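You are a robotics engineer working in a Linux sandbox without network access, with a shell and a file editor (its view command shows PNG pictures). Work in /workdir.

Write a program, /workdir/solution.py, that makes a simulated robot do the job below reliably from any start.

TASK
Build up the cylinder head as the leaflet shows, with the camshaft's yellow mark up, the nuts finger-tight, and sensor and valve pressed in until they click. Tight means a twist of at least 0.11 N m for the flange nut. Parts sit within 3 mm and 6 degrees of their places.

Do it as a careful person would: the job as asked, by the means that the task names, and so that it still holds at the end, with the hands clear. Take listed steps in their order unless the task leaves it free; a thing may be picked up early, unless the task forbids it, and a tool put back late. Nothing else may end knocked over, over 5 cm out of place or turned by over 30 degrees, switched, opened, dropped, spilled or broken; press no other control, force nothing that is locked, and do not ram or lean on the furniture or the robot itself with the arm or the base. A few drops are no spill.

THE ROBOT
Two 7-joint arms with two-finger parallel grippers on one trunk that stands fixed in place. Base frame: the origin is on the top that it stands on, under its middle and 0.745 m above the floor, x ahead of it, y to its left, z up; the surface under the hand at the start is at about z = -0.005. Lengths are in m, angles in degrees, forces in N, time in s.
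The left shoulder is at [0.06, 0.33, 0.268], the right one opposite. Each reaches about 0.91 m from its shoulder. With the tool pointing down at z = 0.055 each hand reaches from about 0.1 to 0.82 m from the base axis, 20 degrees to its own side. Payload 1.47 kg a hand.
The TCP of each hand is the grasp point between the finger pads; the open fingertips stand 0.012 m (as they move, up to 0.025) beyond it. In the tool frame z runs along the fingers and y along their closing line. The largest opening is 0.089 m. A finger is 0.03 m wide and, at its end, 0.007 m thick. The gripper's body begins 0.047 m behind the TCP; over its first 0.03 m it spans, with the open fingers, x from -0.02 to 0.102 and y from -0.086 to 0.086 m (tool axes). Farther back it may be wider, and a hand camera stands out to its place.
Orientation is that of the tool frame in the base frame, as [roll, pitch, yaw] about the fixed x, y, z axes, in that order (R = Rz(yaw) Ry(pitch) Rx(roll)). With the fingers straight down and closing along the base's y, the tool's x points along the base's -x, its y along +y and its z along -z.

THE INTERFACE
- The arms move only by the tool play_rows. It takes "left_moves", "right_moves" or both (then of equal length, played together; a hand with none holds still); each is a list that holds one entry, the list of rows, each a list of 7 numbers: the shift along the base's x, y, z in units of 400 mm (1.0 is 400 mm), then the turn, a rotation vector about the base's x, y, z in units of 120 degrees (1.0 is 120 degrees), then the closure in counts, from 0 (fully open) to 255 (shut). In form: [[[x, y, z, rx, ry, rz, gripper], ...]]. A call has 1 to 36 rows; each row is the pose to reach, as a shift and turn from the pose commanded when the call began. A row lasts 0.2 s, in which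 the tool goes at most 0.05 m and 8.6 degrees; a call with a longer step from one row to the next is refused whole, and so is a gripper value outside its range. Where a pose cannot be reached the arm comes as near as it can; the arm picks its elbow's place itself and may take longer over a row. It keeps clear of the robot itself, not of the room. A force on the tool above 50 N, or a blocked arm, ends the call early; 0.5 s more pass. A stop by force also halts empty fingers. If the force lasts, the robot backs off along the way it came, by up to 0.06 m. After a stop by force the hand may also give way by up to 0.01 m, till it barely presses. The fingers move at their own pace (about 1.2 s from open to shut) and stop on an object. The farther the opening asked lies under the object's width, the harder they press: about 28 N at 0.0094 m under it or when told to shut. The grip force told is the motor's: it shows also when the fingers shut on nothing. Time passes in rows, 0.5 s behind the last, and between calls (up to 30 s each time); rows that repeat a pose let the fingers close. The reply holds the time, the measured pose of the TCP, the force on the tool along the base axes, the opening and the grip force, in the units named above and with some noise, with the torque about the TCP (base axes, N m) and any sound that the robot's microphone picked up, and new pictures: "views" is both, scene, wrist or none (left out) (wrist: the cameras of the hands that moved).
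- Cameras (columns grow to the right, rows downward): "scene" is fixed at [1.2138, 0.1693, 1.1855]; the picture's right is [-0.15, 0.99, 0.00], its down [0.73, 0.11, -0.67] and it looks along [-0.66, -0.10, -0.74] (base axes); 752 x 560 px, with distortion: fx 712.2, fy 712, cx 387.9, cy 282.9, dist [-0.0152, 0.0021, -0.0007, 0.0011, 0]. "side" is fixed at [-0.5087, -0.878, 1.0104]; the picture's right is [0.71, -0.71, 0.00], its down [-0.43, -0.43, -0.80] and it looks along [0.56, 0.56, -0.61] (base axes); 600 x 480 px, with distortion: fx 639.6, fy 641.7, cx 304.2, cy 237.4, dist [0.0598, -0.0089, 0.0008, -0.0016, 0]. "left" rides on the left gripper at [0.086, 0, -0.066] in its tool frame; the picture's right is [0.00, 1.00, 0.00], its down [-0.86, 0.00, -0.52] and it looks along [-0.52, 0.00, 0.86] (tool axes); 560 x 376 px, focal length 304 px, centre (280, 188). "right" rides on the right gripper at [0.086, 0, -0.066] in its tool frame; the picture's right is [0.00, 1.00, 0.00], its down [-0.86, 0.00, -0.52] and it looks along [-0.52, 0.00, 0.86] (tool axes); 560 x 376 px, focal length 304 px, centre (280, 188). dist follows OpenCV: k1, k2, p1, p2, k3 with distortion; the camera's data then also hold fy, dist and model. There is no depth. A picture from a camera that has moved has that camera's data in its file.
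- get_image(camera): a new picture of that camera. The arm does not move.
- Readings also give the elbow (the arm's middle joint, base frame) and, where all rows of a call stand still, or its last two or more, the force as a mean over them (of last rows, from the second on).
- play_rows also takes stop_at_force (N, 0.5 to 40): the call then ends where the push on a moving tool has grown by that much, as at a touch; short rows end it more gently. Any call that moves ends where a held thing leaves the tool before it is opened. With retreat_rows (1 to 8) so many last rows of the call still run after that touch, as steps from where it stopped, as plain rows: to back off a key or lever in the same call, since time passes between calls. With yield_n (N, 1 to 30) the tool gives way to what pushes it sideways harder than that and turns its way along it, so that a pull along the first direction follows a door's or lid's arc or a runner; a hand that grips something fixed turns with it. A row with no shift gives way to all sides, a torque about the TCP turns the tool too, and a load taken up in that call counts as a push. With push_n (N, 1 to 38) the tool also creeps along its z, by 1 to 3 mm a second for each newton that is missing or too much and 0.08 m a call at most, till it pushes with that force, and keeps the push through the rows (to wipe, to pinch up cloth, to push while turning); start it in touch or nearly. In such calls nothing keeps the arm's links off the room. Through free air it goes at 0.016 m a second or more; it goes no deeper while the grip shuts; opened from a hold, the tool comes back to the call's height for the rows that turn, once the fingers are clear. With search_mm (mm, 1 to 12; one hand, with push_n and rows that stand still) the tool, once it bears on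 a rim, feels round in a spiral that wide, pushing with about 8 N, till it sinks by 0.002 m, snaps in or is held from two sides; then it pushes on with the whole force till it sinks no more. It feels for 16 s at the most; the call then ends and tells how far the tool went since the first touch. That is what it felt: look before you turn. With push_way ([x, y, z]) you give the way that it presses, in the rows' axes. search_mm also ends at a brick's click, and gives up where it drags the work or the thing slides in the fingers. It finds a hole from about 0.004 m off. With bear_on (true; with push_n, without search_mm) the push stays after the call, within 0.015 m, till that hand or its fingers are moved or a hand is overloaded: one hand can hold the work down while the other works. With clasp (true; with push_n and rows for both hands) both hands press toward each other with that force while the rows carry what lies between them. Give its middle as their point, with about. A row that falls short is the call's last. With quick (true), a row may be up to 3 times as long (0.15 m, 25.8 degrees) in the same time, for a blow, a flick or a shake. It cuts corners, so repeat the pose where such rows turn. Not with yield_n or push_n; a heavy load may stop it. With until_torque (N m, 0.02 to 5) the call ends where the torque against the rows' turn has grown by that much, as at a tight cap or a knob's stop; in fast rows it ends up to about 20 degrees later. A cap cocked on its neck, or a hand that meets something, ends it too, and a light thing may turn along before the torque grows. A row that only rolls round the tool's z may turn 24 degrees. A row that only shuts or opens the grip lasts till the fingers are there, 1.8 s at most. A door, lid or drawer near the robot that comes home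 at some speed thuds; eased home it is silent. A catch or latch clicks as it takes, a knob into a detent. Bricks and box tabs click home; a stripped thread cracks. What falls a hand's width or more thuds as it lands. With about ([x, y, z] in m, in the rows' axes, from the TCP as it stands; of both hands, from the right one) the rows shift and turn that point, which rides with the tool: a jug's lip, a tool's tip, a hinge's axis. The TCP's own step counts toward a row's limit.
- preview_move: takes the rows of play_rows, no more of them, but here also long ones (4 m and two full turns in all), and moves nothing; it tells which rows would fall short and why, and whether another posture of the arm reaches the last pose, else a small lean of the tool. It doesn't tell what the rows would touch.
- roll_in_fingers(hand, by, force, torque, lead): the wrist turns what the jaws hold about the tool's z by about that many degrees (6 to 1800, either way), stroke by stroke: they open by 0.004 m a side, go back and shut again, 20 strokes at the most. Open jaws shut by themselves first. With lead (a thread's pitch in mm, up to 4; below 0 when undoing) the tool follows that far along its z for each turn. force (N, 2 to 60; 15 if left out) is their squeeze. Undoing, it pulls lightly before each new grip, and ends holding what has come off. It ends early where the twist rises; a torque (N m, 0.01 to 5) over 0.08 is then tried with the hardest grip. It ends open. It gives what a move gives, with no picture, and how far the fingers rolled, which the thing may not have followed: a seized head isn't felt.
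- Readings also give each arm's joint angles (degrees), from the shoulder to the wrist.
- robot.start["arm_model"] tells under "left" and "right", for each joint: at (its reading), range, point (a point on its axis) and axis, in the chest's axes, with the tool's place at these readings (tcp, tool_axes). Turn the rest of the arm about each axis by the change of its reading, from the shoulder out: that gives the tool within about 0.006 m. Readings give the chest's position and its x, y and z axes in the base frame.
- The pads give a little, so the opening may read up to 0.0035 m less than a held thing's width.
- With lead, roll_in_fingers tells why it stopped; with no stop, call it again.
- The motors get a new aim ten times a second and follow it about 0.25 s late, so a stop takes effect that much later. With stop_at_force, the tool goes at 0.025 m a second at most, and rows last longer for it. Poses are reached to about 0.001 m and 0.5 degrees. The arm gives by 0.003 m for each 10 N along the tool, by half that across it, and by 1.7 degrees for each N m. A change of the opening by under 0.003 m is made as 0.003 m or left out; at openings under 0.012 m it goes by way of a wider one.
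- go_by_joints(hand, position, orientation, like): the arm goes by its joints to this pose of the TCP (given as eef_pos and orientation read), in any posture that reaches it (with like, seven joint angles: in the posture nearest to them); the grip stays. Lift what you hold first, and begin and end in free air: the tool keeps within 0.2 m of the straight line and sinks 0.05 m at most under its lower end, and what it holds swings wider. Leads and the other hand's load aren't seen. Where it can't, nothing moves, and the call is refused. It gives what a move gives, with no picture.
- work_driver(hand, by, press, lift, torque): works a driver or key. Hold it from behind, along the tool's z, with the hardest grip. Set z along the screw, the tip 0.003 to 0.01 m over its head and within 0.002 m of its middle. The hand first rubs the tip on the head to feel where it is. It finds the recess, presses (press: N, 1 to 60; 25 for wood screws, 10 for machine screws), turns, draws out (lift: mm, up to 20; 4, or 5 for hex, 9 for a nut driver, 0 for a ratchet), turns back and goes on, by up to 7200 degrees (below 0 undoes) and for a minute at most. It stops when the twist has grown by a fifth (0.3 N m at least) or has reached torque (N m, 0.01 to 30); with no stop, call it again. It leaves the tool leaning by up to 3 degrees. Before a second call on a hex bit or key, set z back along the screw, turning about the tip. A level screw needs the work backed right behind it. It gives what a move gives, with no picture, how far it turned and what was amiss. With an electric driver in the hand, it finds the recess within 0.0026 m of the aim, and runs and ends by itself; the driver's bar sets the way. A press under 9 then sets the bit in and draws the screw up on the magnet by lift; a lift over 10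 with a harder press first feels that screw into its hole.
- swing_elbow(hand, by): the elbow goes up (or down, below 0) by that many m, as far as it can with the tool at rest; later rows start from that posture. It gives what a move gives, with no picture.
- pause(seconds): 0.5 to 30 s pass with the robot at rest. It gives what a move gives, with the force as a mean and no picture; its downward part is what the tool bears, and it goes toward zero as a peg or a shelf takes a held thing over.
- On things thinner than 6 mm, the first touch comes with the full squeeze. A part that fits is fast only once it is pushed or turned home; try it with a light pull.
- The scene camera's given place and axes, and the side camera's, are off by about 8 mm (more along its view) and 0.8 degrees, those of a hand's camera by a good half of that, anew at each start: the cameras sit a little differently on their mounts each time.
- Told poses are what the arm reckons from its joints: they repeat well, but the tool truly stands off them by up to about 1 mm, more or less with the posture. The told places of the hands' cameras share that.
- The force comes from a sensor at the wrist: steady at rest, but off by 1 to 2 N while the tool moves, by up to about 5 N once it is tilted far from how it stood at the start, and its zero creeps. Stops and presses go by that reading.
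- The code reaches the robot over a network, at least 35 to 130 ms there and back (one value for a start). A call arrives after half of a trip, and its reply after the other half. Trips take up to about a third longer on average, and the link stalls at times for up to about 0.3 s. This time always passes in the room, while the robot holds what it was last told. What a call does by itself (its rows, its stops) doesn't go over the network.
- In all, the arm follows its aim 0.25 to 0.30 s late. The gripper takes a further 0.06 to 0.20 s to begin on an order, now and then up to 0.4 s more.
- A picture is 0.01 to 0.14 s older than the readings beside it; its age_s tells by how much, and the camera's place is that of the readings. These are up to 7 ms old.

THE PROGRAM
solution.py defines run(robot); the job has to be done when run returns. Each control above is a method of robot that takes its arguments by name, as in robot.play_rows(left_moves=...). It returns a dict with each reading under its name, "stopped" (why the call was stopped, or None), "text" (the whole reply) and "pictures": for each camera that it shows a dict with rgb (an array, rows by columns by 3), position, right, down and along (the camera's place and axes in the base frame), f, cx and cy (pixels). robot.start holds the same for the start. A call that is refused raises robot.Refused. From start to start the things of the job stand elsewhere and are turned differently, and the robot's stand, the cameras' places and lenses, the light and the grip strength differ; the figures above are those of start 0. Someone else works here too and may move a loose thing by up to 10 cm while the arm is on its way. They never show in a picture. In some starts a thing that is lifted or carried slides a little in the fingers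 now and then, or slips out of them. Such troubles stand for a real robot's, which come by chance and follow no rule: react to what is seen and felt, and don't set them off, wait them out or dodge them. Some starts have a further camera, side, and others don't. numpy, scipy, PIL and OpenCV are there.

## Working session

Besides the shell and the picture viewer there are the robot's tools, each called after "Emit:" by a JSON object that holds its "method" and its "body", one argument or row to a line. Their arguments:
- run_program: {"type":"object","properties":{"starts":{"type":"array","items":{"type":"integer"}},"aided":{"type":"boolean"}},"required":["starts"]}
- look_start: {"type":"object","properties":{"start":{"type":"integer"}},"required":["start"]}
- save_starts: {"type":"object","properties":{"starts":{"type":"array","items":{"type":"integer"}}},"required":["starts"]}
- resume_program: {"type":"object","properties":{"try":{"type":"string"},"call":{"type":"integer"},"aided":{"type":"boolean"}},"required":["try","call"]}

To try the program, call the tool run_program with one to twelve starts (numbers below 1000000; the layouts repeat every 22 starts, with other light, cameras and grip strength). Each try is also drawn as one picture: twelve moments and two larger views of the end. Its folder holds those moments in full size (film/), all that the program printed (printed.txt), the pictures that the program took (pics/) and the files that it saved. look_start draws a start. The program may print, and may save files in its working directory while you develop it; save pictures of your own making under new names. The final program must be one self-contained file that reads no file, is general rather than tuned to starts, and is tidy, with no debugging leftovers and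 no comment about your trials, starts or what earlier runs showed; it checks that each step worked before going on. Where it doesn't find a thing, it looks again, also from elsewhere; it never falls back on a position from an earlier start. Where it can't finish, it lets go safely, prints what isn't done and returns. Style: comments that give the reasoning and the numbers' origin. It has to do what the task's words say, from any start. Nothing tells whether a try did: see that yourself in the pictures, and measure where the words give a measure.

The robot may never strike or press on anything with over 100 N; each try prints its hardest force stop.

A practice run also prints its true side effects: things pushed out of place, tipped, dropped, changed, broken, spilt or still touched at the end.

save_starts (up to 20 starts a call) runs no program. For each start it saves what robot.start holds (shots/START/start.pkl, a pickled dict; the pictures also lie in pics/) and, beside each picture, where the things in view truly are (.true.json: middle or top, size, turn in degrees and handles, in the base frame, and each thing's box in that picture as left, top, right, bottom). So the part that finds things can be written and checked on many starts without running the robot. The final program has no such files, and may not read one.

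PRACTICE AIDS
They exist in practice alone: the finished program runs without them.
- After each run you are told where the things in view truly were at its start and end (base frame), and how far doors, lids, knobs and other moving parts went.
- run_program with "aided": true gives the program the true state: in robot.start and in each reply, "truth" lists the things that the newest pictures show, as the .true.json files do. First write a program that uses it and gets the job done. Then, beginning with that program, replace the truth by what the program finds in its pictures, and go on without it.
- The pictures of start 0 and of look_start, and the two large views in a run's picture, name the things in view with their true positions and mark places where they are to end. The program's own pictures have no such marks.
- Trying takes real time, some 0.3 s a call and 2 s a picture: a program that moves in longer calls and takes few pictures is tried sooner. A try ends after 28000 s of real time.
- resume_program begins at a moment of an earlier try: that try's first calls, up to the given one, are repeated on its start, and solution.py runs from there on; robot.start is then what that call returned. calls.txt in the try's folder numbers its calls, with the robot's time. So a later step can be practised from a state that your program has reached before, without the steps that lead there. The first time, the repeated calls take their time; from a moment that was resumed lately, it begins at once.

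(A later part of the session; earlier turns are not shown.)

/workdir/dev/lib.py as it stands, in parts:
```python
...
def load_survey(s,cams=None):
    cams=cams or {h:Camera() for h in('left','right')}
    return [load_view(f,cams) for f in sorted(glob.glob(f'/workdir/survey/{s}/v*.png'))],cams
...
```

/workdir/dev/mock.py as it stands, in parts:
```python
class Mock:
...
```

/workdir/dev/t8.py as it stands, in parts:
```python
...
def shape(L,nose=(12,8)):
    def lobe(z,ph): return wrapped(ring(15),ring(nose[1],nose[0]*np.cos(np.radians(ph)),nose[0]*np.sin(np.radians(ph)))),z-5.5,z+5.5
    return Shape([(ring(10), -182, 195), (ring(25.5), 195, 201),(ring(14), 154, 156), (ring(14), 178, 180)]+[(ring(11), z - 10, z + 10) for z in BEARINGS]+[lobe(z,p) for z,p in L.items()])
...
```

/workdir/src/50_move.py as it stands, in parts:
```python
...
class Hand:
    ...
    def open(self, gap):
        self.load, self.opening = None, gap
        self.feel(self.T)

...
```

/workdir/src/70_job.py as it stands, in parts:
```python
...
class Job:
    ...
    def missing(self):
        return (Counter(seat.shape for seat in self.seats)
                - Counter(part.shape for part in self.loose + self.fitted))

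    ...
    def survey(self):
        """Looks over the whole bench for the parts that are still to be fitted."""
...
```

```bash
cd /workdir && cat src/40_find.py src/45_parts.py src/50_move.py
```

```text
# ---------------------------------------------------------------------------- reading the bench

def learn_colours(views, head):
    """Notes how each camera renders the bare bench and the colourless metal of the deck."""
    deck = placed(head.T, np.mgrid[-0.056:0.06:0.028, -0.15:0.151:0.01, 0:1].reshape(3, -1).T)
    bench = np.mgrid[0.14:0.6:0.02, -0.4:0.5:0.02, 0:1].reshape(3, -1).T
    for camera in {view.camera for view in views}:
        grey, green = (np.concatenate([
            view.sample(view.project(points)[None])[0][view.sees(points, [head, STAND])]
            for view in views if view.camera is camera]) for points in (deck, bench))
        # The brighter half of the deck may be burnt out to white.
        camera.grey = np.median(grey[grey[:, 0] <= np.median(grey[:, 0])], 0)
        camera.bench = np.median(green, 0)


def tints(colour):
    """From colours in which the bench is (0, 1, .) and grey (., 0, 0): how much each looks like
    bench, and how much like brass or wood, from 0 to 1.

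    Both benches, green and blue, have more green than red. So have shiny sides that mirror
    them; only top faces can be relied on to stand out.
    """
    light, green, red = np.moveaxis(colour, -1, 0)
    warm = np.clip((red - 0.2) / 0.2, 0, 1) * (green < 1)
    bench = np.clip((green - 0.35) / 0.3, 0, 1) * np.clip((0.7 - light) / 0.2, 0, 1)
    return bench * (1 - warm), warm


def balanced(view):
    grey, bench = view.camera.grey, view.camera.bench
    colour = (view.colour - np.float32(grey)) / np.float32([1, bench[1] - grey[1], 1])
    colour[view.burnt_out, 1] = 0
    green = abs(colour[..., 1] - 1) < 0.3
    colour[..., 0] -= np.median(colour[green, 0]) if green.mean() > 0.05 else bench[0] - grey[0]
    return colour


def see_through(view, fixtures):
    """The pixels that show open bench or a fixture, and so empty space in front of it."""
    colour = cv2.GaussianBlur(balanced(view), (0, 0), 1.0)
    bench, warm = tints(colour)
    # A green carton or a mirroring side is told from the bench by the sharp edge around it.
    slope = sum(cv2.Sobel(colour[..., :2], -1, *way)**2 for way in ((1, 0), (0, 1))) / 64
    smooth = (bench > 0.5) & (slope @ np.float32([1, 0.16]) < 0.04**2) & (colour[..., 1] < 1.9)
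    _, labels = cv2.connectedComponents(np.uint8(smooth), connectivity=4)
    area = np.bincount(labels.ravel())
    wide = (area > 1500) & (np.bincount(labels.ravel(), colour[..., 1].ravel()) < 1.5 * area)
    clear = (wide[labels] & smooth) | (view.outline(fixtures) & (warm < 0.5))
    # Specks of dirt and the seams along the fixtures are closed up.
    return ~grown(~grown(clear, 3), 3) & ~view.fingers


def carve(views, head, floor):
    """How high things stand on the bench, or may stand where no picture shows; and the bench's extent."""
    grid, fixtures = Grid(cell=2 * BENCH.cell), [Thing(Shape(HEAD_BULK), head.T), STAND]
    through = [np.uint8(see_through(view, fixtures)) * 255 for view in views]
    heights, rising = np.zeros(grid.shape, np.float32), True
    for height in np.r_[0.006:0.06:0.006, 0.06:0.305:0.012]:
        z, solid = floor + height, np.ones(grid.shape, bool)
        for view, clear in zip(views, through):
            if view.eye[2] > z + 0.02:
                solid &= (view.flatten(clear, grid, z) < 200) | view.shadow(fixtures, grid, z)
        # Up to 45 mm a top face may stand on sides that look like bench; higher up nothing floats.
        rising = solid & (rising | (height < 0.045))
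        heights[rising] = height + 0.004
    heights = np.kron(heights, np.ones((2, 2), np.float32))
    wide_open = grown(~grown(heights > 0, 15), 12)
    extent = BENCH.cover([BENCH.point(*np.nonzero(wide_open))])
    # No picture shows what is behind the columns, and the hands do not go there.
    unseen = Thing(Shape([(box(90, 700, -40), 0, 0)]), pose())
    known = grown(BENCH.cover(head.clouds() + FEET.clouds() + unseen.clouds()), 3)
    return heights * (extent & ~known), extent


class Mosaic:
    """The pictures merged on a level plane: what lies at that height comes out sharp."""

    def __init__(self, views, grid, z, fixtures):
        self.grid = grid
        total = np.zeros(grid.shape + (4,), np.float32)
        x, y = (np.float32(low + grid.cell * np.arange(n)) for low, n in zip(grid.low, grid.shape))
        for view in views:
            flat = view.flatten(np.dstack([balanced(view), np.float32(~view.fingers)]), grid, z)
            # Views from straight above count most: they show the least of the things' sides.
            aside = (x[:, None] - float(view.eye[0]))**2 + (y - float(view.eye[1]))**2
            weight = flat[..., 3] * cv2.blur(flat[..., 3], (15, 15))**6 / (0.02 + aside)**2
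            flat[..., 3] = 1
            total += flat * (weight * ~view.shadow(fixtures, grid, z))[..., None]
        self.colour = total[..., :3] / np.maximum(total[..., 3:], 1e-3)
        bench, self.warm = tints(self.colour)
        self.solid = (1 - bench) * (total[..., 3] > 1)
        self.edges = edge_field(self.colour * np.float32([1, 0.5, 1]), 0.08)

    def matches(self, thing):
        """For each cell, how well the thing's outline would match with its origin there."""
        reach = self.grid.cell * np.ceil(length(thing.shape.corners).max() / self.grid.cell + 3)
        fine = Grid([-reach - self.grid.cell / 3] * 2, [reach + self.grid.cell * 2 / 3] * 2,
                    self.grid.cell / 3)
        inside = cv2.resize(np.float32(fine.cover(thing.clouds())), None, fx=1 / 3, fy=1 / 3,
                            interpolation=cv2.INTER_AREA)
        outline = edge_field(inside[..., None], 0.5)
        edges = sum(cv2.filter2D(a, -1, b) for a, b in zip(self.edges, outline))
        tint = 0.5 + 0.5 * self.warm if thing.shape.brass else 1 - self.warm
        filled = cv2.filter2D(self.solid * tint, -1, inside / inside.sum())
        return np.float32(edges / np.hypot(*outline).sum() * filled)


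def edge_field(image, soft):
    """Edge directions as doubled angles, so that it is the same which side is the darker."""
    dx, dy = (cv2.Sobel(image, -1, *way).reshape(image.shape) / 8 for way in ((0, 1), (1, 0)))
    power = dot(dx, dx) + dot(dy, dy) + soft**2
    return (dot(dx, dx) - dot(dy, dy)) / power, 2 * dot(dx, dy) / power


def best_views(thing, views, fixtures, count=3):
    """The views that show most of a thing, from nearest by."""
    points = placed(thing.T, thing.shape.corners[::7])
    worth = {}
    for view in sorted(views, key=lambda view: length(view.eye - thing.at)):
        share = view.sees(points, fixtures).mean()
        if share:
            worth[view] = share**2 / length(view.eye - thing.at)
        if len(worth) > 2 * count:
            break
    return sorted(worth, key=worth.get, reverse=True)[:count]


def is_round(part):
    """Whether a part looks the same from all sides, as it stands."""
    return part.shape in (INLET, EXHAUST) and abs(part.T[2, 2]) > 0.9


def leeway(part, shift):
    """The twists within which a part that lies still is fitted."""
    if part.shape is CAMSHAFT:
        return freedom(shift, shift, [(UP, 300 * shift), (unit(np.cross(UP, part.T[:3, 2])), 300 * shift)])
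    return freedom(shift, 0, [] if is_round(part) else [(UP, 30 if part.shape is NUT else 10)])


def find_camshaft(views, floor, fixtures):
    """It lies on its cradle with its axis 39 mm up, or on the bench, tipped by the sprocket."""
    mosaic = Mosaic(views, Grid(cell=0.003), floor + 0.03, fixtures)
    yaws = range(0, 180, 2)
    scores = np.array([mosaic.matches(Thing(CAMSHAFT, spin(UP, yaw) @ spin(X, 90))) for yaw in yaws])
    guesses = []
    for (_, best, cell), flip, (height, pitch) in itertools.product(
            peaks(scores, 7)[:2], (0, 180), ((0.039, 0), (0.020, 2))):
        shaft = Thing(CAMSHAFT, pose([*mosaic.grid.point(*cell), floor + height])
                      @ spin(UP, yaws[best] + flip) @ spin(X, 90 - pitch))
        share, _ = fit(shaft, best_views(shaft, views, fixtures), leeway(shaft, 0.006), fixtures)
        guesses.append((share, shaft))
    share, shaft = max(guesses, key=lambda guess: guess[0])
    return [shaft] if share > 0.35 else []


def find_parts(wanted, views, grid, floor, fixtures, taken):
    """Small parts on a level surface, outside the cells that are taken; wanted counts each kind."""
    low, high = (Mosaic(views, grid, floor + height, fixtures) for height in (0.011, 0.026))
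    free = ~taken[BENCH.index(grid.point(*np.indices(grid.shape)))]
    guesses = []
    for kind, rest in ((kind, rest) for kind in wanted for rest in kind.rests):
        on_end = abs(rest[2, 2]) > 0.9
        mosaic = high if on_end and kind is not NUT else low
        yaws = [0] if on_end and kind is not CAP else range(0, 180 if on_end else 360, 15)
        scores = free * np.array([mosaic.matches(Thing(kind, spin(UP, yaw) @ rest)) for yaw in yaws])
        usual = rest is kind.rests[0]
        likely = peaks(scores, 9)[:4 + min(wanted.total(), 14) * usual]
        for (match, best, cell), flip in itertools.product(likely, [0] if on_end else [0, 180]):
            part = Thing(kind, pose([*grid.point(*cell), floor]) @ spin(UP, yaws[best] + flip) @ rest)
            seen_in = best_views(part, views, fixtures)
            share, visible = fit(part, seen_in, leeway(part, 0.004), fixtures)
            # Any clutter bears out some 30 % of a shape's edges; long outlines prove more.
            size = visible / sum((1 / length(view.eye - part.at) for view in seen_in), 1e-9)
            guesses.append(((share - 0.3) * np.sqrt(size) * match * (1 if usual else 0.7), part))
    found, taken = [], taken.copy()
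    for evidence, part in sorted(guesses, key=lambda guess: -guess[0]):
        cells = BENCH.cover(part.clouds())
        if evidence > 0.2 and wanted[part.shape] and taken[cells].mean() < 0.25:
            found.append(part)
            wanted = wanted - Counter([part.shape])
            taken |= cells
    return found


# ---------------------------------------------------------------------------- moving a hand

class Hand:
    """One arm with its gripper and camera. The load is what it holds, placed in the tool's frame."""

    def __init__(self, robot, side):
        self.robot, self.side, self.reply = robot, side, robot.start
        self.arm, self.camera = Arm(robot.start, side), Camera()
        self.opening, self.load, self.other = self.gap, None, None
        # Only one arm works at a time; the other one reckons with this posture.
        self.resting = self.joints

    def reading(self, name):
        return np.array(self.reply[f'{self.side}_{name}'])

    @property
    def T(self):
        return pose(self.reading('eef_pos'),
                    Rot.from_euler('xyz', self.reading('orientation'), degrees=True).as_matrix())

    @property
    def gap(self):
        return float(self.reading('finger_gap'))

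    @property
    def joints(self):
        return self.reading('joint angles')

    @property
    def held(self):
        return Thing(self.load.shape, self.T @ self.load.T)

    def call(self, control, **arguments):
        """Runs a control and returns why it stopped, if it did."""
        self.reply = getattr(self.robot, control)(**arguments)
        stopped = self.reply['stopped'] or ''
        if self.load and ('left the tool' in stopped or self.gap < 0.005):
            part, self.load = self.held, None
            raise Lost(f'the {part.shape.name} slipped out of the fingers', part.at)
        return stopped

    def rows(self, T, step):
        """A straight move. It starts from the measured pose, so it mends what the last one missed."""
        here = self.T
        shift, swing = (T - here)[:3, 3], Rot.from_matrix((T @ inverse(here))[:3, :3]).as_rotvec(True)
        count = int(min(max(length(shift) / step, length(swing) / 7) + 1, 36))
        return {f'{self.side}_moves': [[
            np.r_[share * shift / 0.4, share * swing / 120, 255 * max(1 - self.opening / FULL_GAP, 0)]
            .tolist() for share in np.arange(1, count + 1) / count]]}

    def feel(self, T, step=0.005, **how):
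        """Moves in a way that may meet something; returns why it stopped, if it did."""
        rows = self.rows(T, step)
        if length((T - self.T)[:3, 3]) > 0.02:
            short = re.findall(r'short by ([.\d]+) m and ([.\d]+)', self.robot.preview_move(**rows)['text'])
            if (np.array(short, float).reshape(-1, 2) > (0.003, 2)).any():
                raise Failed('the arm cannot go straight there')
        return self.call('play_rows', **rows, **how)

    def move(self, T, step=0.03):
        if self.feel(T, step):
            raise Failed('the hand met something')

    def lower(self, T, step):
        """Goes down to a pose, or until it touches; returns how far above the pose it is then."""
        self.feel(T, step, stop_at_force=5)
        return (self.T - T)[2, 3]

    def press(self, force, depth):
        """Presses down up to a force, by some depth at most; returns whether it heard a click.

        The arm gives 0.3 mm for each newton, so steps of 1.2 mm add 4 N and cannot overshoot.
        """
        unloaded, lowest = self.reading('ft_force')[2], self.T[2, 3] - depth
        for _ in range(int((depth + force * 0.3 * MM) / 0.0012) + 2):
            self.feel(raised(self.T, -0.0012))
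            push, clicked = self.reading('ft_force')[2] - unloaded, self.heard('snap|click')
            if clicked or push > force or self.T[2, 3] < lowest:
                break
        self.feel(raised(self.T, max(push - 2, 0) * 0.3 * MM))
        return clicked

    def heard(self, sounds):
        return bool(re.search(f'heard:.*({sounds})', self.reply['text']))

    def open(self, gap):
        self.load, self.opening = None, gap
        self.feel(self.T)

    def look(self):
        # A row that stands still lets the arm settle first: pictures are older than readings.
        self.feel(self.T, views='wrist')
        return View(self.reply['pictures'][self.side], self.camera, self.T, self.gap)

    def clearance(self, tools, room):
        points = skin(round(self.gap, 2), 0.012)
        if self.load:
            points = np.r_[points, placed(self.load.T, self.load.shape.corners[::3])]
        return room.clearance(placed(tools, points)).min(-1)

    def arm_is_clear(self, postures, room):
        """The controller keeps about 28 mm between the robot's own parts, as they are modelled."""
        arm, other = self.arm, self.other
        balls, outer = arm.balls(postures), arm.link > 2
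        clear = (room.clearance(balls) > arm.radii + 0.012)[:, outer & (arm.link < 6)].all(1)
        for own, centres, radii in ((outer, *TRUNK),
                                    (outer, other.arm.balls(other.resting), other.arm.radii),
                                    (arm.link > 4, balls[:, None, arm.link < 2], arm.radii[arm.link < 2])):
            gaps = length(balls[:, own, None] - centres) - radii - arm.radii[own, None]
            clear &= gaps.min((1, 2)) > 0.028
        return clear

    def posture(self, T, room, near=None):
        """The easiest posture for a pose, and its strain; None if none is clear."""
        postures = self.arm.postures(T)
        cost = self.arm.strain(postures, T) if near is None else length(postures - near)
        order = cost.argsort()
        for batch in np.split(order, range(8, len(order), 40)) if len(order) else ():
            clear = batch[self.arm_is_clear(postures[batch], room)]
            if len(clear):
                return postures[clear[0]], cost[clear[0]]
        return None

    def free_air(self, T, room):
        """The pose, raised until hand and load have 25 mm of room."""
        while self.clearance(T, room) < 0.025:
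            T = raised(T, 0.02)
        return T

    def travel(self, T, room, near=None):
        """Goes straight up into free air, across by the joints, and straight down to a pose."""
        above = self.free_air(T, room)
        there = self.posture(T, room, near)
        there = there and self.posture(above, room, there[0])
        if not there:
            raise Failed('the place is out of reach')
        if self.clearance(self.T, room) < 0.02:
            self.move(self.free_air(self.T, room))
        self.swing(there[0], room)
        self.move(T)

    def swing(self, goal, room):
        """Takes the shortest clear chain of joint moves through postures high over the bench."""
        ends = [self.joints, goal]
        stations = [self.posture(raised(self.arm.tool(end), height), room, end)
                    for end in ends for height in (0.06, 0.13, 0.22, 0.32)]
        stations += [self.posture(self.outstretched(yaw, 0.36), room) for yaw in range(-120, 121, 30)]
        postures = np.array(ends + [station[0] for station in stations if station])
        # Each stop on the way costs as much as 25 degrees of travel.
        cost = length((postures[:, None] - postures) * [1, 2, 1, 1, 0.5, 0.5, 0.2]) + 25
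        here = 0
        while here != 1:
            following = dijkstra(cost, indices=1, return_predecessors=True)[1]
            if following[here] < 0:
                raise Failed('there is no clear way')
            a = here
            while a != 1 and self.way_is_clear(postures[a], postures[following[a]], room):
                a = following[a]
            if a == 1 and self.go_by_joints(postures[following[here]]):
                here = following[here]
            else:
                a = here if a == 1 else a
                cost[a, following[a]] = cost[following[a], a] = np.inf

    def outstretched(self, yaw, radius):
        """A pose high over the bench, in the direction yaw from the shoulder."""
        place = self.arm.shoulder + turn(UP, np.radians(yaw)) @ [radius, 0, 0.15]
        return pose(place) @ pointing_down(yaw)

    def way_is_clear(self, start, goal, room):
        postures = np.linspace(start, goal, 3 + int(abs(goal - start).max() / 2))
        tools = self.arm.tool(postures)
        return (self.clearance(tools, room).min() > 0.015
                and self.arm_is_clear(postures[1:-1], room).all())

    def go_by_joints(self, posture, halvings=2):
        """Returns whether the controller agreed. It refuses wide arcs, so those are halved."""
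        T = self.arm.tool(posture)
        try:
            stopped = self.call('go_by_joints', hand=self.side, position=T[:3, 3].tolist(),
                                orientation=Rot.from_matrix(T[:3, :3]).as_euler('xyz', True).tolist(),
                                like=posture.tolist())
        except self.robot.Refused:
            if not (halvings and self.go_by_joints((self.joints + posture) / 2, halvings - 1)):
                return False
            stopped = not self.go_by_joints(posture, halvings - 1)
        if stopped:
            raise Failed('the arm was stopped on its way')
        return True
```

```bash
cd /workdir && cat src/60_grasps.py src/70_job.py
```

```text
# ---------------------------------------------------------------------------- ways to hold a part

# A tool pose that is on offer, how wide the jaws are open there, and what speaks against it.
# Costs are on the scale of Arm.strain. The width is that of the part between the jaws.
Option = namedtuple('Option', 'T opening cost width', defaults=(0, 0))


def grasps(point, width, yaw, tilt, below, cost, aside=0.0, roll=0):
    """Options with a point between the pads and the fingers' lowest corner so far below it."""
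    sine, cosine = np.sin(np.radians(abs(tilt))), np.cos(np.radians(tilt))
    # A tilted finger holds by its corner, unless its middle reaches 5 mm past the point.
    inset = np.clip((below - 0.005 * cosine) / (sine + 1e-9), below / (sine + cosine), 0.0155)
    inside = (aside - np.sign(tilt) * (0.0155 - inset), 0,
              fingertip(width) - (below - inset * sine) / cosine)
    T = pose(point) @ pointing_down(yaw, tilt, roll) @ inverse(pose(inside))
    return [Option(T, width + spare, cost + more, width) for spare, more in ((0.012, 0), (0.007, 30))]


def jaw_yaws(part, spans):
    """The tool yaws at which the jaws close along one of the level spans, each with its width."""
    spans = [(part.T[:3, :3] @ direction, width) for direction, width in spans]
    return [(heading(direction) + side, width)
            for direction, width in spans for side in (90, -90) if abs(direction[2]) < 0.2]


def lies_right(part):
    return abs(part.T[2, 2] - part.shape.rests[0][2, 2]) < 0.2


def fitting_grasps(part):
    """The ways to take a part that leave it free to go into its place."""
    kind, found = part.shape, []
    if kind is CAMSHAFT:
        # The pads bear on the lobes at 30 and 65 mm: on a single lobe the shaft would pivot.
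        for flip, tilt, roll in itertools.product((0, 180), (0, 15, -15), range(-30, 31, 5)):
            yaw = heading(part.T[:3, 2]) + flip
            off_mark = angle_about(part.T[:3, 2], part.T[:3, 1], -pointing_down(yaw, 0, roll)[:3, 2])
            found += grasps(placed(part.T, 0.0475 * UP), 0.030, yaw, tilt, 0.016 if tilt else 0.009,
                            abs(tilt) * 4 + np.degrees(abs(off_mark)) * 6, roll=roll)
    elif kind in (SENSOR, VALVE):
        # Taken at 45 degrees as it lies, it is held at 45 degrees when upright. The grip is
        # toward the connector, so that the fingers' other corner stays short of the boss.
        width, back = kind.spans[0][1], 0.003 if kind is SENSOR else 0.007
        for tilt in (45, 35, 55):
            found += grasps(placed(part.T, back * UP), width, heading(-part.T[:3, 2]), tilt,
                            width / 2 - 0.0025, 3 * abs(tilt - 45))
    elif kind is NUT and lies_right(part):
        for yaw, width in jaw_yaws(part, kind.spans[:3]):
            found += grasps(part.at, width, yaw, 0, 0.0025, 0)
    elif lies_right(part):
        # A seated tappet stands 11.5 mm proud of its bore, so only the top 10 mm are held.
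        spans = kind.spans[:1] if kind is CAP else kind.spans
        for (yaw, width), aside in itertools.product(jaw_yaws(part, spans), (0, 0.006, -0.006)):
            found += grasps(part.at + 0.010 * UP, width, yaw, 0, 0.007, 40 * bool(aside), aside)
    return found


def handling_grasps(part):
    """The ways to take a part just to lay it down elsewhere, or to turn it over."""
    corners, found = placed(part.T, part.shape.corners), []
    middle, axis = (corners.min(0) + corners.max(0)) / 2, part.T[:3, 2]
    for (yaw, width), tilt, share in itertools.product(
            jaw_yaws(part, part.shape.spans), (0, 15, -15, 30, -30, 42, 54, 64), (0, 0.25, -0.25)):
        end_to_end = width > 0.04
        if not (share and lies_right(part)):
            point = (middle if end_to_end else part.at) + share * np.ptp(corners @ axis) * axis
            below = min(point[2] - corners[:, 2].min() - 0.0025, 0.008 + abs(tilt) / 8 * MM)
            if below > 0.002:
                found += grasps(point, width, yaw, tilt, below, abs(tilt) + 40 * end_to_end)
    return found


def turned_over(part, tool):
    """The part as it would lie after a quarter turn in the jaws, toward its usual way of lying."""
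    rests, jaw = part.shape.rests, tool[:3, 1]
    rest = rests[0] if part.T[2, 2] > -0.5 else rests[1]
    turns = (spin(jaw, angle) @ pose(R=part.T[:3, :3]) for angle in (-90, 90, -79, 79, -101, 101))
    return [raised(T, rest[2, 3]) for T in turns if abs(T[2, 2] - rest[2, 2]) < 0.01]


# ---------------------------------------------------------------------------- the job

HOVER = 0.075

# The leaflet's steps: each kind of part, and where its origin comes to lie in the head's frame.
LEAFLET = ([(INLET, (0, y, 12.5)) for y in INLET_BORES]
           + [(EXHAUST, (0, y, 12.5)) for y in EXHAUST_BORES]
           + [(CAMSHAFT, (0, 0, 41.5))]
           + [(CAP, (0, y, 55)) for y in BEARINGS]
           + [(NUT, (x, y, 74)) for x, y in STUDS]
           + [(VALVE, (*VALVE_BOSS, 29.1)), (SENSOR, (*SENSOR_BOSS, 35.3))])
# How far above its place a part meets the rim or stud, and how far it is at most once past it.
ENTRY = {INLET: (14.5, 3), EXHAUST: (14.5, 3), CAMSHAFT: (15, 2), CAP: (36, 3), NUT: (10, 9),
         SENSOR: (17.4, 15), VALVE: (18, 15.5)}


class Job:
    """The bench as far as it is known, and the work on it."""

    def __init__(self, robot):
        left, right = self.hands = Hand(robot, 'left'), Hand(robot, 'right')
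        left.other, right.other = right, left
        self.at_work = None
        self.head, self.seats, self.loose, self.fitted = None, [], [], []
        # Until the bench has been seen, anything up to the height of a bottle may stand anywhere.
        self.room = Room(0, np.full(BENCH.shape, 0.27))
        self.chance = np.random.default_rng(0)
        self.setbacks = 0

    # ---- what is where

    @property
    def floor(self):
        return self.head.at[2] - DECK * MM

    def things(self, without=None):
        return [thing for thing in (self.head, FEET, *self.loose, *self.fitted) if thing is not without]

    def map_room(self, without=None):
        """room has all that may be in the way; firm leaves out low clutter, whose outline is vague."""
        self.room = Room(self.floor, self.floor + self.clutter, self.things(without))
        self.firm = Room(self.floor, self.floor + self.clutter * self.tall, self.things(without))

    def missing(self):
        return (Counter(seat.shape for seat in self.seats)
                - Counter(part.shape for part in self.loose + self.fitted))

    def use(self, hand):
        if self.at_work is hand.other:
            self.park(hand.other)
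        self.at_work = hand

    def park(self, hand):
        hand.travel(hand.outstretched(70 * hand.arm.outward, 0.30), self.room)
        hand.resting, self.at_work = hand.joints, None

    def tour(self, hand, poses):
        """Pictures from those of the poses that the hand can get to."""
        self.use(hand)
        hand.open(0)
        views = []
        for T in poses:
            with contextlib.suppress(Failed):
                hand.travel(hand.free_air(T, self.room), self.room)
                views.append(hand.look())
        return views

    def overview(self, hand):
        """Round the arm's own foot, then straight down on its half of the bench."""
        side, foot = hand.arm.outward, hand.arm.shoulder * [1, 1, 0]
        spots = np.array([(12, 6, 0), (24, 8, 0), (58, 10, 0), (38, 33, 0), (62, 33, 0), (58, 56, 0),
                          (34, 56, 0)]) * [0.01, 0.01 * side, 0]
        return self.tour(hand, [looking_at(foot + placed(spin(UP, yaw), 0.09 * X), 0.47, yaw, 0)
                                for yaw in side * np.array([80, 15, -45])]
                         + [looking_at(spot, 0.46, heading(spot - foot), 31) for spot in spots])

    def round_the_head(self, hand):
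        """Down along the head's walls, then at its deck from unlike angles, to calibrate on."""
        side = hand.arm.outward
        return self.tour(hand, [
            self.head.T @ looking_at((x, side * y, -0.01), 0.21, side * yaw, tilt)
            for x, y, yaw, tilt in ((0.06, 0.09, 0, 10), (0, 0.17, 80, 5), (-0.06, 0.09, -170, 10),
                                    (0, 0.09, -90, 0), (0, 0.09, -20, -15), (0, 0.09, 50, 55))])

    def survey(self):
        """Looks over the whole bench for the parts that are still to be fitted."""
        views = [view for hand in self.hands for view in self.overview(hand)]
        first = self.head is None
        if first:
            head = find_head(views)
            if (calibrate(views, head, (0.014, 0.005, 0.003)) < 1).sum() < 20:
                raise Failed('the cylinder head was not found')
            self.head = head
            self.map_clutter(views)
        views += [view for hand in self.hands[::-1] for view in self.round_the_head(hand)]
        if first:
            calibrate(views, head, (0.004, 0.002))
            lying = spin(UP, 180) @ spin(X, 90)
            self.seats = [Thing(kind, head.T @ pose(np.multiply(place, MM))
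                                @ (lying if kind is CAMSHAFT else pose())) for kind, place in LEAFLET]
        self.loose = []
        self.map_clutter(views)
        self.spot_parts(views, Grid((-0.04, -0.74), (0.78, 0.78)))

    def map_clutter(self, views):
        learn_colours(views, self.head)
        self.clutter, self.bench = carve(views, self.head, self.floor)
        self.clutter[grown(BENCH.cover([c for part in self.fitted for c in part.clouds()]), 10)] = 0
        # Glossy things lose up to 10 mm of their outline to the bench that they mirror.
        high = self.clutter * (self.clutter > 0.09)
        self.clutter = np.maximum(self.clutter, cv2.dilate(high, disc(4)))
        self.tall = grown(high > 0, 12)
        self.map_room()

    def spot_parts(self, views, grid):
        """Adds the missing parts that the views show to the loose ones."""
        fixtures = [self.head, STAND]
        if self.missing()[CAMSHAFT]:
            self.loose += find_camshaft(views, self.floor, fixtures)
        taken = (~self.bench | (self.tall & (self.clutter > 0.045))
                 | BENCH.cover([cloud for thing in self.things() for cloud in thing.clouds()]))
        wanted = self.missing() - Counter([CAMSHAFT])
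        self.loose += find_parts(wanted, views, grid, self.floor, fixtures, taken)
        explained = grown(BENCH.cover([c for part in self.loose for c in part.clouds()]), 5)
        self.clutter[explained & (self.clutter < 0.09)] = 0
        self.map_room()

    def search(self, place):
        """Looks for a part that went missing near a place."""
        hand = min(self.hands, key=lambda hand: length(hand.arm.shoulder - place))
        spots = place * [1, 1, 0] + level(ring(0.09, corners=4), 0)
        views = self.tour(hand, [looking_at(spot, 0.36, heading(spot - hand.arm.shoulder), 20)
                                 for spot in spots])
        self.spot_parts(views, Grid(place[:2] - 0.25, place[:2] + 0.25))

    # ---- choosing how to reach

    def crowding(self, option):
        """The cost of how near the hand comes to things; infinite where it would meet one."""
        shell = skin(round(option.opening, 3), 0.004)
        points = placed(option.T, shell)
        # Only the fingers may come really close.
        firm = self.firm.from_things(points) - 0.003 * (shell[:, 2] < -0.02)
        if firm.min() < 0.5 * MM or points[:, 2].min() < self.floor + 1.5 * MM:
            return np.inf
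        return (3 * np.maximum(1 - firm / 0.006, 0)
                + np.maximum(1 - self.room.from_things(points) / 0.004, 0)).sum()

    def choices(self, options, hands):
        """Yields the hands and options that will do, best first, weighing no more than it must.

        After a setback, chance is mixed in, so that the same choice is not made over and over.
        """
        def effort(hand, option):
            far = max(length((option.T[:3, 3] - hand.arm.shoulder)[:2]) - 0.5, 0)
            return (option.cost + 300 * far + 25 * (hand.other is self.at_work)
                    + self.chance.uniform(0, 40 * self.setbacks))

        queue = sorted((effort(hand, option), number, 'new', hand, option)
                       for number, (hand, option) in enumerate(itertools.product(hands, options)))
        while queue and queue[0][0] < np.inf:
            cost, number, stage, hand, option = heapq.heappop(queue)
            if stage == 'new':
                heapq.heappush(queue, (cost + self.crowding(option), number, 'clear', hand, option))
            elif stage == 'clear':
                down = hand.posture(option.T, self.room)
                if down and hand.posture(raised(option.T, HOVER), self.room, down[0]):
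                    heapq.heappush(queue, (cost + down[1], number, 'in reach', hand, option))
            else:
                yield hand, option

    def way_into(self, seat, hand, load, width):
        """The best tool pose that has a load in its seat, or None."""
        turns = np.arange(-180, 180, 180 if seat.shape is CAP else 15)
        tools = [seat.T @ spin(UP, angle) @ inverse(load) for angle in turns]
        # Where the hand cannot lean enough to get the mark up, it gets it as near as it can.
        options = [Option(T, width + 0.007, 20 * abs(angle) * (seat.shape is CAMSHAFT))
                   for T, angle in zip(tools, turns) if abs(T[2, 1]) < 0.5 and T[2, 2] < 0]
        return next((option.T for _, option in self.choices(options, [hand])), None)

    def way_to_fit(self, parts, seat):
        """A part, hand and grasp that get a part straight into the seat, or None."""
        for part in parts:
            self.map_room(without=part)
            for hand, grasp in itertools.islice(self.choices(fitting_grasps(part), self.hands), 12):
                if self.way_into(seat, hand, inverse(grasp.T) @ part.T, grasp.width) is not None:
                    return part, hand, grasp
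        return None

    def ways_down(self, hand, part, tool, width, turn_over):
        """Yields tool poses that lay a part, held as by the tool, on a free spot."""
        spots = np.mgrid[0.2:0.56:0.03, -0.54:0.55:0.03, 0:1].reshape(3, -1).T + self.floor * UP
        spots = spots[~grown(~self.bench, 35)[BENCH.index(spots)]]
        costs = (3000 * (0.08 - self.room.from_things(spots)) + 50 * length(spots - part.at)
                 + 300 * abs(length((spots - hand.arm.shoulder)[:, :2]) - 0.38)
                 + 1000 * np.maximum(0.3 - length((spots - hand.other.arm.shoulder)[:, :2]), 0))
        low = placed(part.T, part.shape.corners)[:, 2].min()
        lies = turned_over(part, tool) if turn_over else [pose((part.at[2] - low) * UP, part.T[:3, :3])]
        options = []
        for lie in lies:
            T = lie @ inverse(part.T) @ tool
            # Where the fingers reach the bench first, the part falls the last few mm.
            fall = max(0.002 - placed(T, skin(round(width + 0.012, 3), 0.004))[:, 2].min(), 0)
            options += [Option(raised(pose(spots[k]) @ spin(UP, yaw) @ T, fall), width + 0.012, costs[k])
                        for k in costs.argsort()[:12] for yaw in range(0, 360, 30)
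                        if fall < (0.012 if part.shape is NUT else 0.005)]
        return (option.T for _, option in self.choices(options, [hand]))

    # ---- handling

    def pick(self, part, hand, grasp):
        self.map_room()
        self.use(hand)
        hand.open(grasp.opening)
        hand.travel(raised(grasp.T, HOVER), self.room, hand.posture(grasp.T, self.firm)[0])
        grip = inverse(part.T) @ grasp.T
        if fit(part, [hand.look()], leeway(part, 0.005), self.things(part))[0] < 0.33:
            self.loose.remove(part)
            raise Lost(f'the {part.shape.name} is not where it was seen', part.at)
        T = part.T @ grip
        hand.move(raised(T, HOVER))
        if hand.lower(T, 0.005) > 0.002:
            hand.move(raised(hand.T, HOVER))
            raise Failed('something is in the way of the fingers')
        hand.move(T)
        hand.open(0)
        self.loose.remove(part)
        if not -0.003 < hand.gap - grasp.width < (0.002 if is_round(part) else 0.006):
            hand.open(grasp.opening)
            hand.move(raised(hand.T, HOVER))
            raise Lost(f'the fingers did not meet the {part.shape.name} as expected', part.at)
        hand.load = Thing(part.shape, inverse(grip))
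        self.map_room()
        hand.move(raised(hand.T, HOVER), 0.015)

    def let_go(self, hand, spare):
        hand.open(hand.gap + spare)
        hand.move(raised(hand.T, HOVER), 0.015)

    def lay_down(self, hand, T):
        hand.travel(raised(T, HOVER), self.room, hand.posture(T, self.firm)[0])
        if hand.lower(raised(T, 0.006), 0.005) > 0.012:
            raise Failed('the free spot is not free')
        hand.lower(T, 0.002)
        self.loose.append(hand.held)
        self.let_go(hand, 0.012)
        self.map_room()

    def shift(self, parts, seat):
        """Moves one of the parts to where it can be taken better, turning it over if need be."""
        for turn_over, part in itertools.product((True, False), parts):
            if turn_over and lies_right(part):
                continue
            self.map_room(without=part)
            for hand, grasp in self.choices(handling_grasps(part), self.hands):
                ways = list(itertools.islice(self.ways_down(hand, part, grasp.T, grasp.width, turn_over), 8))
                if ways:
                    self.pick(part, hand, grasp)
                    good = (T for T in ways if self.way_to_fit([Thing(part.shape, T @ hand.load.T)], seat))
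                    return self.lay_down(hand, next(good, ways[0]))
        raise Failed(f'no {seat.shape.name} can be gripped')

    def fetch(self, seat):
        """Takes a part for the seat in hand, and returns that hand."""
        if not any(part.shape is seat.shape for part in self.loose):
            self.survey()
        for _ in range(4):
            parts = sorted((part for part in self.loose if part.shape is seat.shape),
                           key=lambda part: length(part.at - seat.at))
            if not parts:
                raise Failed(f'no {seat.shape.name} was found')
            way = self.way_to_fit(parts, seat)
            if way:
                self.pick(*way)
                return way[1]
            self.shift(parts, seat)
        raise Failed(f'the {seat.shape.name} would not lie as it must')

    # ---- fitting

    def bring(self, seat, hand):
        """Takes the load to its seat and lowers it past the rim or onto the stud."""
        T = self.way_into(seat, hand, hand.load.T, hand.gap)
        if T is None:
            raise Failed('the place cannot be reached with this grip')
        hand.travel(raised(T, HOVER), self.room, hand.posture(T, self.firm)[0])
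        rim, past = np.multiply(ENTRY[seat.shape], MM)
        hand.lower(raised(T, rim + 0.012), 0.005)
        T = self.aim(seat, hand, T)
        hand.lower(raised(T, rim + 0.003), 0.005)
        if hand.lower(raised(T, -0.002), 0.002) - 0.002 > past:
            hand.feel(hand.T, push_n=7, search_mm=4, push_way=[0, 0, -1])
            if (hand.T - T)[2, 3] > past:
                hand.move(raised(hand.T, HOVER), 0.015)
                raise Failed(f'the {seat.shape.name} did not go in')
        return T

    def aim(self, seat, hand, T):
        hand.look()
        return T

    def tighten(self, hand, T):
        hand.load = None
        for _ in range(5):
            # M8 has a lead of 1.25 mm; the torque is well over the 0.11 N m that is asked.
            hand.call('roll_in_fingers', hand=hand.side, by=1000, lead=1.25, torque=0.2)
            tight = 'rose to the torque' in hand.reply['text']
            if tight or (hand.T - T)[2, 3] < -0.003:
                break
        hand.opening, above = hand.gap, (hand.T - T)[2, 3]
        hand.move(raised(hand.T, HOVER), 0.015)
        if not tight or above > 0.003:
            raise Failed('the nut did not run down tight')

    def click_home(self, seat):
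        """Presses on a plug's top with shut fingers: in the grip it would slide before it clicks."""
        top = seat.at + seat.shape.corners[:, 2].max() * UP
        options = [Option(pose(top) @ pointing_down(yaw, tilt) @ pose(-fingertip(0) * UP), 0, 9 * abs(tilt))
                   for yaw in range(0, 360, 15) for tilt in (0, 8, -8)]
        self.map_room(without=seat)
        for hand, option in self.choices(options, self.hands):
            self.map_room()
            self.use(hand)
            hand.open(0)
            hand.travel(raised(option.T, HOVER), self.room, hand.posture(option.T, self.firm)[0])
            hand.lower(raised(option.T, 0.018), 0.005)
            hand.lower(option.T, 0.002)
            clicked = hand.press(41, 0.018)
            above = (hand.T - option.T)[2, 3]
            hand.move(raised(hand.T, HOVER))
            if clicked or above < 0.001:
                return
            break
        raise Failed(f'the {seat.shape.name} did not click')

    def install(self, seat):
        hand = next((hand for hand in self.hands if hand.load), None) or self.fetch(seat)
        T = self.bring(seat, hand)
        if seat.shape is NUT:
            self.tighten(hand, T)
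        elif seat.shape in (SENSOR, VALVE):
            hand.press(16, (hand.T - T)[2, 3] - 0.003)
            self.let_go(hand, 0.007)
        else:
            hand.press(2, 0.002)
            self.let_go(hand, 0.007)
        self.fitted.append(seat)
        self.map_room()
        if seat.shape in (SENSOR, VALVE):
            self.click_home(seat)
        self.at_work.look()

    def persist(self, step, *arguments):
        """Tries a step until it works; returns whether it did."""
        lost = None
        for self.setbacks in range(8):
            try:
                if lost is not None:
                    self.search(lost)
                step(*arguments)
                return True
            except Failed as trouble:
                print(f'Trying again: {trouble.args[0]}.')
                lost = trouble.args[1] if isinstance(trouble, Lost) else None
        return False

    def begin(self):
        for hand in self.hands:
            self.park(hand)
        self.survey()


def run(robot):
    job = Job(robot)
    if job.persist(job.begin):
        for seat in job.seats:
            if not job.persist(job.install, seat):
                break
    if job.at_work:
        job.persist(job.park, job.at_work)
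```

```bash
cd /workdir && cat dev/lib.py dev/mock.py dev/s1.py dev/t4.py dev/truth.py; ls survey survey/100 shots; ls runs | tail -12
```

```text
import glob,json,pickle,sys,time
for _f in sorted(glob.glob('/workdir/src/[0-9]*.py')): exec(compile(open(_f).read(),_f,'exec'))
sys.path.insert(0,'/workdir/dev')
from truth import truth
np.set_printoptions(precision=4,suppress=True,linewidth=170)
cv2.setNumThreads(1)
def load_view(f,cams):
    c=json.load(open(f[:-4]+'.json')); c['rgb']=cv2.imread(f)[:,:,::-1]; h=c['hand']
    T=pose(c[h+'_pos'],Rot.from_euler('xyz',c[h+'_ori'],degrees=True).as_matrix())
    v=View(c,cams[h],T,c[h+'_gap']); v.rgb=c['rgb']; v.name=f; v.hand=h; v.tool=T; return v
def load_survey(s,cams=None):
    cams=cams or {h:Camera() for h in('left','right')}
    return [load_view(f,cams) for f in sorted(glob.glob(f'/workdir/survey/{s}/v*.png'))],cams
def table_z(s): return np.mean([t['centre'][2]-.013 for t in truth(s%100) if 'tappet' in t['name']])
def draw(view,things,others=(),scale=3,crop=None,colour=(0,0,255)):
    im=cv2.resize(view.rgb[:,:,::-1],None,fx=scale,fy=scale,interpolation=cv2.INTER_CUBIC)
    for t in things:
        a,b=t.shape.edges(placed(inverse(t.T),view.eye)); a,b=placed(t.T,a),placed(t.T,b)
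        n=np.maximum(1,(length(view.project(a)-view.project(b))*scale/5).clip(0,300)).astype(int)
        P=np.concatenate([np.linspace(x,y,k,endpoint=False) for x,y,k in zip(a,b,n)])
        for u in view.project(P[view.sees(P,[t,*others])]): 
            x,y=np.rint((u+.5)*scale-.5).astype(int); im[y,x]=colour
    if crop:
        u=np.rint(view.project(things[0].at)*scale).astype(int); c=crop*scale
        im=cv2.getRectSubPix(im,(2*c,2*c),(float(u[0]),float(u[1])))
    return im
def sheet(ims,cols,out='v/m.png'):
    h=max(i.shape[0] for i in ims);w=max(i.shape[1] for i in ims); M=np.zeros((-(-len(ims)//cols)*h,cols*w,3),np.uint8)
    for k,i in enumerate(ims): M[k//cols*h:k//cols*h+i.shape[0],k%cols*w:k%cols*w+i.shape[1]]=i if i.ndim==3 else i[...,None]
    cv2.imwrite('/workdir/'+out,M)
class Mock:
    class Refused(Exception): pass
    def __init__(s,n):
        s.n=n; s.start=pickle.load(open(f'/workdir/shots/{n}/start.pkl','rb')); s.r=dict(s.start); s.A={h:Arm(s.start,h) for h in('left','right')}
        s.q={h:np.array(s.start[h+'_joint angles']) for h in s.A}; s.calls=[]
        s.V=[(json.load(open(f[:-4]+'.json')),f) for f in sorted(glob.glob(f'/workdir/survey/{n}/v*.png'))]
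    def rep(s,h):
        T=s.A[h].tool(s.q[h]); s.r=dict(s.r); s.r.update({h+'_eef_pos':T[:3,3].tolist(),h+'_orientation':Rot.from_matrix(T[:3,:3]).as_euler('xyz',True).tolist(),h+'_joint angles':s.q[h].tolist()}); return s.r
    def preview_move(s,**k): return {'text':'every row is in reach'}
    def play_rows(s,views=None,**k):
        h='left' if 'left_moves' in k else 'right'; T=s.A[h].tool(s.q[h])
        for r in k[h+'_moves'][0][-1:]:
            Q=s.A[h].postures(nudged(T,np.r_[np.array(r[:3])*.4,np.radians(r[3:6])*120]))
            s.q[h]=Q[length(Q-s.q[h]).argmin()]
        s.rep(h); s.r[h+'_finger_gap']=FULL_GAP*(1-r[6]/255); s.calls.append('r')
        if views:
            e=placed(s.A[h].tool(s.q[h]),CAMERA_AT); c,f=min((v for v in s.V if v[0]['hand']==h),key=lambda v:length(v[0]['position']-e))
            s.r['pictures']={h:{**{k:c[k] for k in('position','right','down','along','f','cx','cy')},'rgb':cv2.imread(f)[:,:,::-1]}}
        return s.r
    def go_by_joints(s,hand,position,orientation,like):
        P=s.A[hand].tool(np.linspace(s.q[hand],like,20))[:,:3,3]; d=unit(P[-1]-P[0])
        if length(np.cross(P-P[0],d)).max()>.2 or P[:,2].min()<min(P[0,2],P[-1,2])-.05: s.calls.append('X'); raise s.Refused
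        s.q[hand]=np.array(like); s.calls.append('J'); return s.rep(hand)
import json
N=[0]
def keep(hand):
    v=hand.look(); c=hand.reply['pictures'][hand.side]; name=f'v{N[0]:02d}'; N[0]+=1
    cv2.imwrite(name+'.png',c['rgb'][:,:,::-1])
    d={k:np.asarray(x).tolist() for k,x in c.items() if k!='rgb'}; h=hand.side
    d.update({'hand':h,h+'_pos':hand.reply[h+'_eef_pos'],h+'_ori':hand.reply[h+'_orientation'],h+'_gap':hand.gap,h+'_J':hand.joints.tolist()})
    json.dump(d,open(name+'.json','w')); return v
def run(robot):
    hands=[Hand(robot,'left'),Hand(robot,'right')]; hands[0].other,hands[1].other=hands[::-1]
    room=Room(0,np.full(BENCH.shape,.27))
    def park(h):
        h.travel(h.outstretched(70*h.arm.outward,.30),room); h.resting=h.joints
    def tour(h,poses):
        out=[]
        for k,T in enumerate(poses):
            try: h.travel(T,room); out.append(keep(h))
            except Failed as e: print(h.side,k,e)
        park(h); return out
    for h in hands: h.open(0); park(h)
    V=[]
    for h in hands:
        s=h.arm.outward; foot=h.arm.shoulder*[1,1,0]
        P=[looking_at(foot+turn(UP,np.radians(s*a))@X*.09,.47,s*a,0) for a in(80,15,-45)]
        P+=[looking_at((x,s*y,0),.46,heading((x,s*y,0)-foot),31) for x,y in((.12,.06),(.24,.08),(.58,.10),(.38,.33),(.62,.33),(.58,.56),(.34,.56))]
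        V+=tour(h,P)
    head=find_head(V); m=calibrate(V,head,(.014,.005,.003)); print(head.at,heading(head.T[:,0]),len(m),np.median(m))
    learn_colours(V,head); tz=head.at[2]-DECK*MM
    Hh=cv2.resize(carve(V,Grid(cell=.004),head,tz),None,fx=2,fy=2,interpolation=cv2.INTER_NEAREST)
    Hh[:BENCH.index(np.array([.25,0]))[0]]=-1; Hh[BENCH.cover(head.clouds())]=-1
    room=Room(tz,Hh,[head])
    for h in hands[::-1]:
        s=h.arm.outward
        P=[head.T@looking_at((x,s*y,z),d,s*a,t) for x,y,z,d,a,t in ((.06,.09,-.02,.22,0,10),(0,.17,-.02,.22,80,5),(-.06,.09,-.02,.22,-170,10),(0,.09,0,.2,-90,0),(0,.09,0,.2,-20,-15),(0,.09,0,.2,50,55))]
        V+=tour(h,P)
    m=calibrate(V,head,(.004,.002)); print(head.at,heading(head.T[:,0]),len(m),np.median(m),[h.camera.mount.round(4) for h in hands],hands[0].reply['time'])
    for h in hands:
        s=h.arm.outward
        for yaw in (-90,):
            T=head.T@pose((.05,s*.095,fingertip(0)+.006))@pointing_down(s*yaw)
            h.travel(T,room); st=h.feel(raised(T,-.012),.001,stop_at_force=3)
            f=h.reading('ft_force')[2]; z=h.T[2,3]-fingertip(0)-head.at[2]; h.move(T); print('touch',h.side,round(z*1000,2),f,h.reading('ft_force')[2],h.gap)
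        park(h)
    import time; print('cpu',time.process_time())
exec(open('dev/lib.py').read())
CAL=pickle.load(open('dev/cal.pkl','rb'))
def setup(s):
    V,cams=load_survey(s); head=Thing(HEAD,CAL[s][0])
    for h in cams: cams[h].mount=CAL[s][1][h]
    learn_colours(V,head); return V,head,head.at[2]-DECK*MM
if __name__=='__main__':
  ims=[]
  for s in map(int,sys.argv[1:]):
    V,head,tz=setup(s); t=time.time(); g=Grid()
    H=carve(V,Grid(cell=.004),head,tz); t1=time.time()
    M=[cv2.merge([*classify(v),np.float32(~v.fingers)]) for v in V]
    so,wa=layer(V,M,g,tz+.026,[head,STAND]); so2,wa2=layer(V,M,g,tz+.011,[head,STAND]); print(t1-t,time.time()-t1)
    f=lambda a:cv2.resize(a[::-1,::-1],(640,400),interpolation=cv2.INTER_AREA)
    ims+=[f(cv2.applyColorMap(np.uint8(np.sqrt(np.clip((H-tz)/.31,0,1))*255),cv2.COLORMAP_TURBO)),f(np.uint8(cv2.merge([so*(1-wa),so,so])*255)),f(np.uint8(cv2.merge([so2*(1-wa2),so2,so2])*255))]
  sheet(ims,3)
import json,glob
def truth(s):
    seen={}
    for f in glob.glob(f'/workdir/shots/{s}/pics/*.true.json'):
        for t in json.load(open(f))['things']: seen[(t['name'],tuple(t['centre']))]=t
    return [seen[k] for k in sorted(seen)]
shots:
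0
1
10
1000
11
12
123456
13
14
15
16
17
18
19
2
20
21
22
23
3
4
44
45
5
6
7
8
9

survey:
0
1
10
100
102
103
106
11
111
112
115
116
12
13
14
15
16
17
18
19
2
20
21
3
4
5
6
7
8
9

survey/100:
v00.json
v00.png
v01.json
v01.png
v02.json
v02.png
v03.json
v03.png
v04.json
v04.png
v05.json
v05.png
v06.json
v06.png
v07.json
v07.png
v08.json
v08.png
v09.json
v09.png
v10.json
v10.png
v11.json
v11.png
v12.json
v12.png
v13.json
v13.png
v14.json
v14.png
v15.json
v15.png
v16.json
v16.png
v17.json
v17.png
v18.json
v18.png
v19.json
v19.png
v20.json
v20.png
v21.json
v21.png
v22.json
v22.png
v23.json
v23.png
v24.json
v24.png
v25.json
v25.png
v26.json
v26.png
v27.json
v27.png
v28.json
v28.png
v29.json
v29.png
v30.json
v30.png
v31.json
v31.png
023_start0
023_start2
023_start3
023_start6
024_start0
024_start11
024_start12
024_start15
024_start16
024_start2
024_start3
024_start6
```

```bash
cd /workdir && cat > dev/state.py <<'EOF'
# builds the after-survey state of each layout from stored pictures
exec(open('dev/lib.py').read()); exec(open('dev/mock.py').read())
import os
os.makedirs('dev/st',exist_ok=True)
for s in map(int,sys.argv[1:]):
    t=time.process_time()
    job=Job(Mock(s%100)); V,_=load_survey(s,{h.side:h.camera for h in job.hands})
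    far=[v for v in V[:20]]; near=V[20:]
    job.overview=lambda hand:[v for v in far if v.hand==hand.side]
    job.round_the_head=lambda hand:[v for v in near if v.hand==hand.side]
    job.survey()
    st=dict(head=job.head.T,clutter=job.clutter,bench=job.bench,tall=job.tall,loose=[(p.shape.name,p.T) for p in job.loose],seats=[(p.shape.name,p.T) for p in job.seats],cams=[h.camera.__dict__ for h in job.hands])
    pickle.dump(st,open(f'dev/st/{s%100}.pkl','wb')); print(s,len(job.loose),{k.name:v for k,v in job.missing().items()},round(time.process_time()-t),flush=True)
EOF
(OMP_NUM_THREADS=1 python dev/state.py 100 1 102 103 4 5 106 7 8 9 10 > /tmp/a.txt 2>&1 &
OMP_NUM_THREADS=1 python dev/state.py 111 12 13 14 115 116 17 18 19 20 21 > /tmp/b.txt 2>&1; wait); cat /tmp/a.txt /tmp/b.txt
```

```text
100 20 {} 17
1 20 {} 16
102 20 {} 17
103 20 {} 17
4 19 {'inlet tappet': 1} 16
5 20 {} 16
106 20 {} 18
7 20 {} 16
8 20 {} 16
9 20 {} 16
10 20 {} 16
111 20 {} 17
12 19 {'flange nut': 1} 16
13 20 {} 16
14 19 {'inlet tappet': 1} 16
115 20 {} 17
116 20 {} 17
17 18 {'exhaust tappet': 1, 'valve': 1} 16
18 20 {} 17
19 20 {} 17
20 19 {'exhaust tappet': 1} 16
21 18 {'exhaust tappet': 1, 'flange nut': 1} 16
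```

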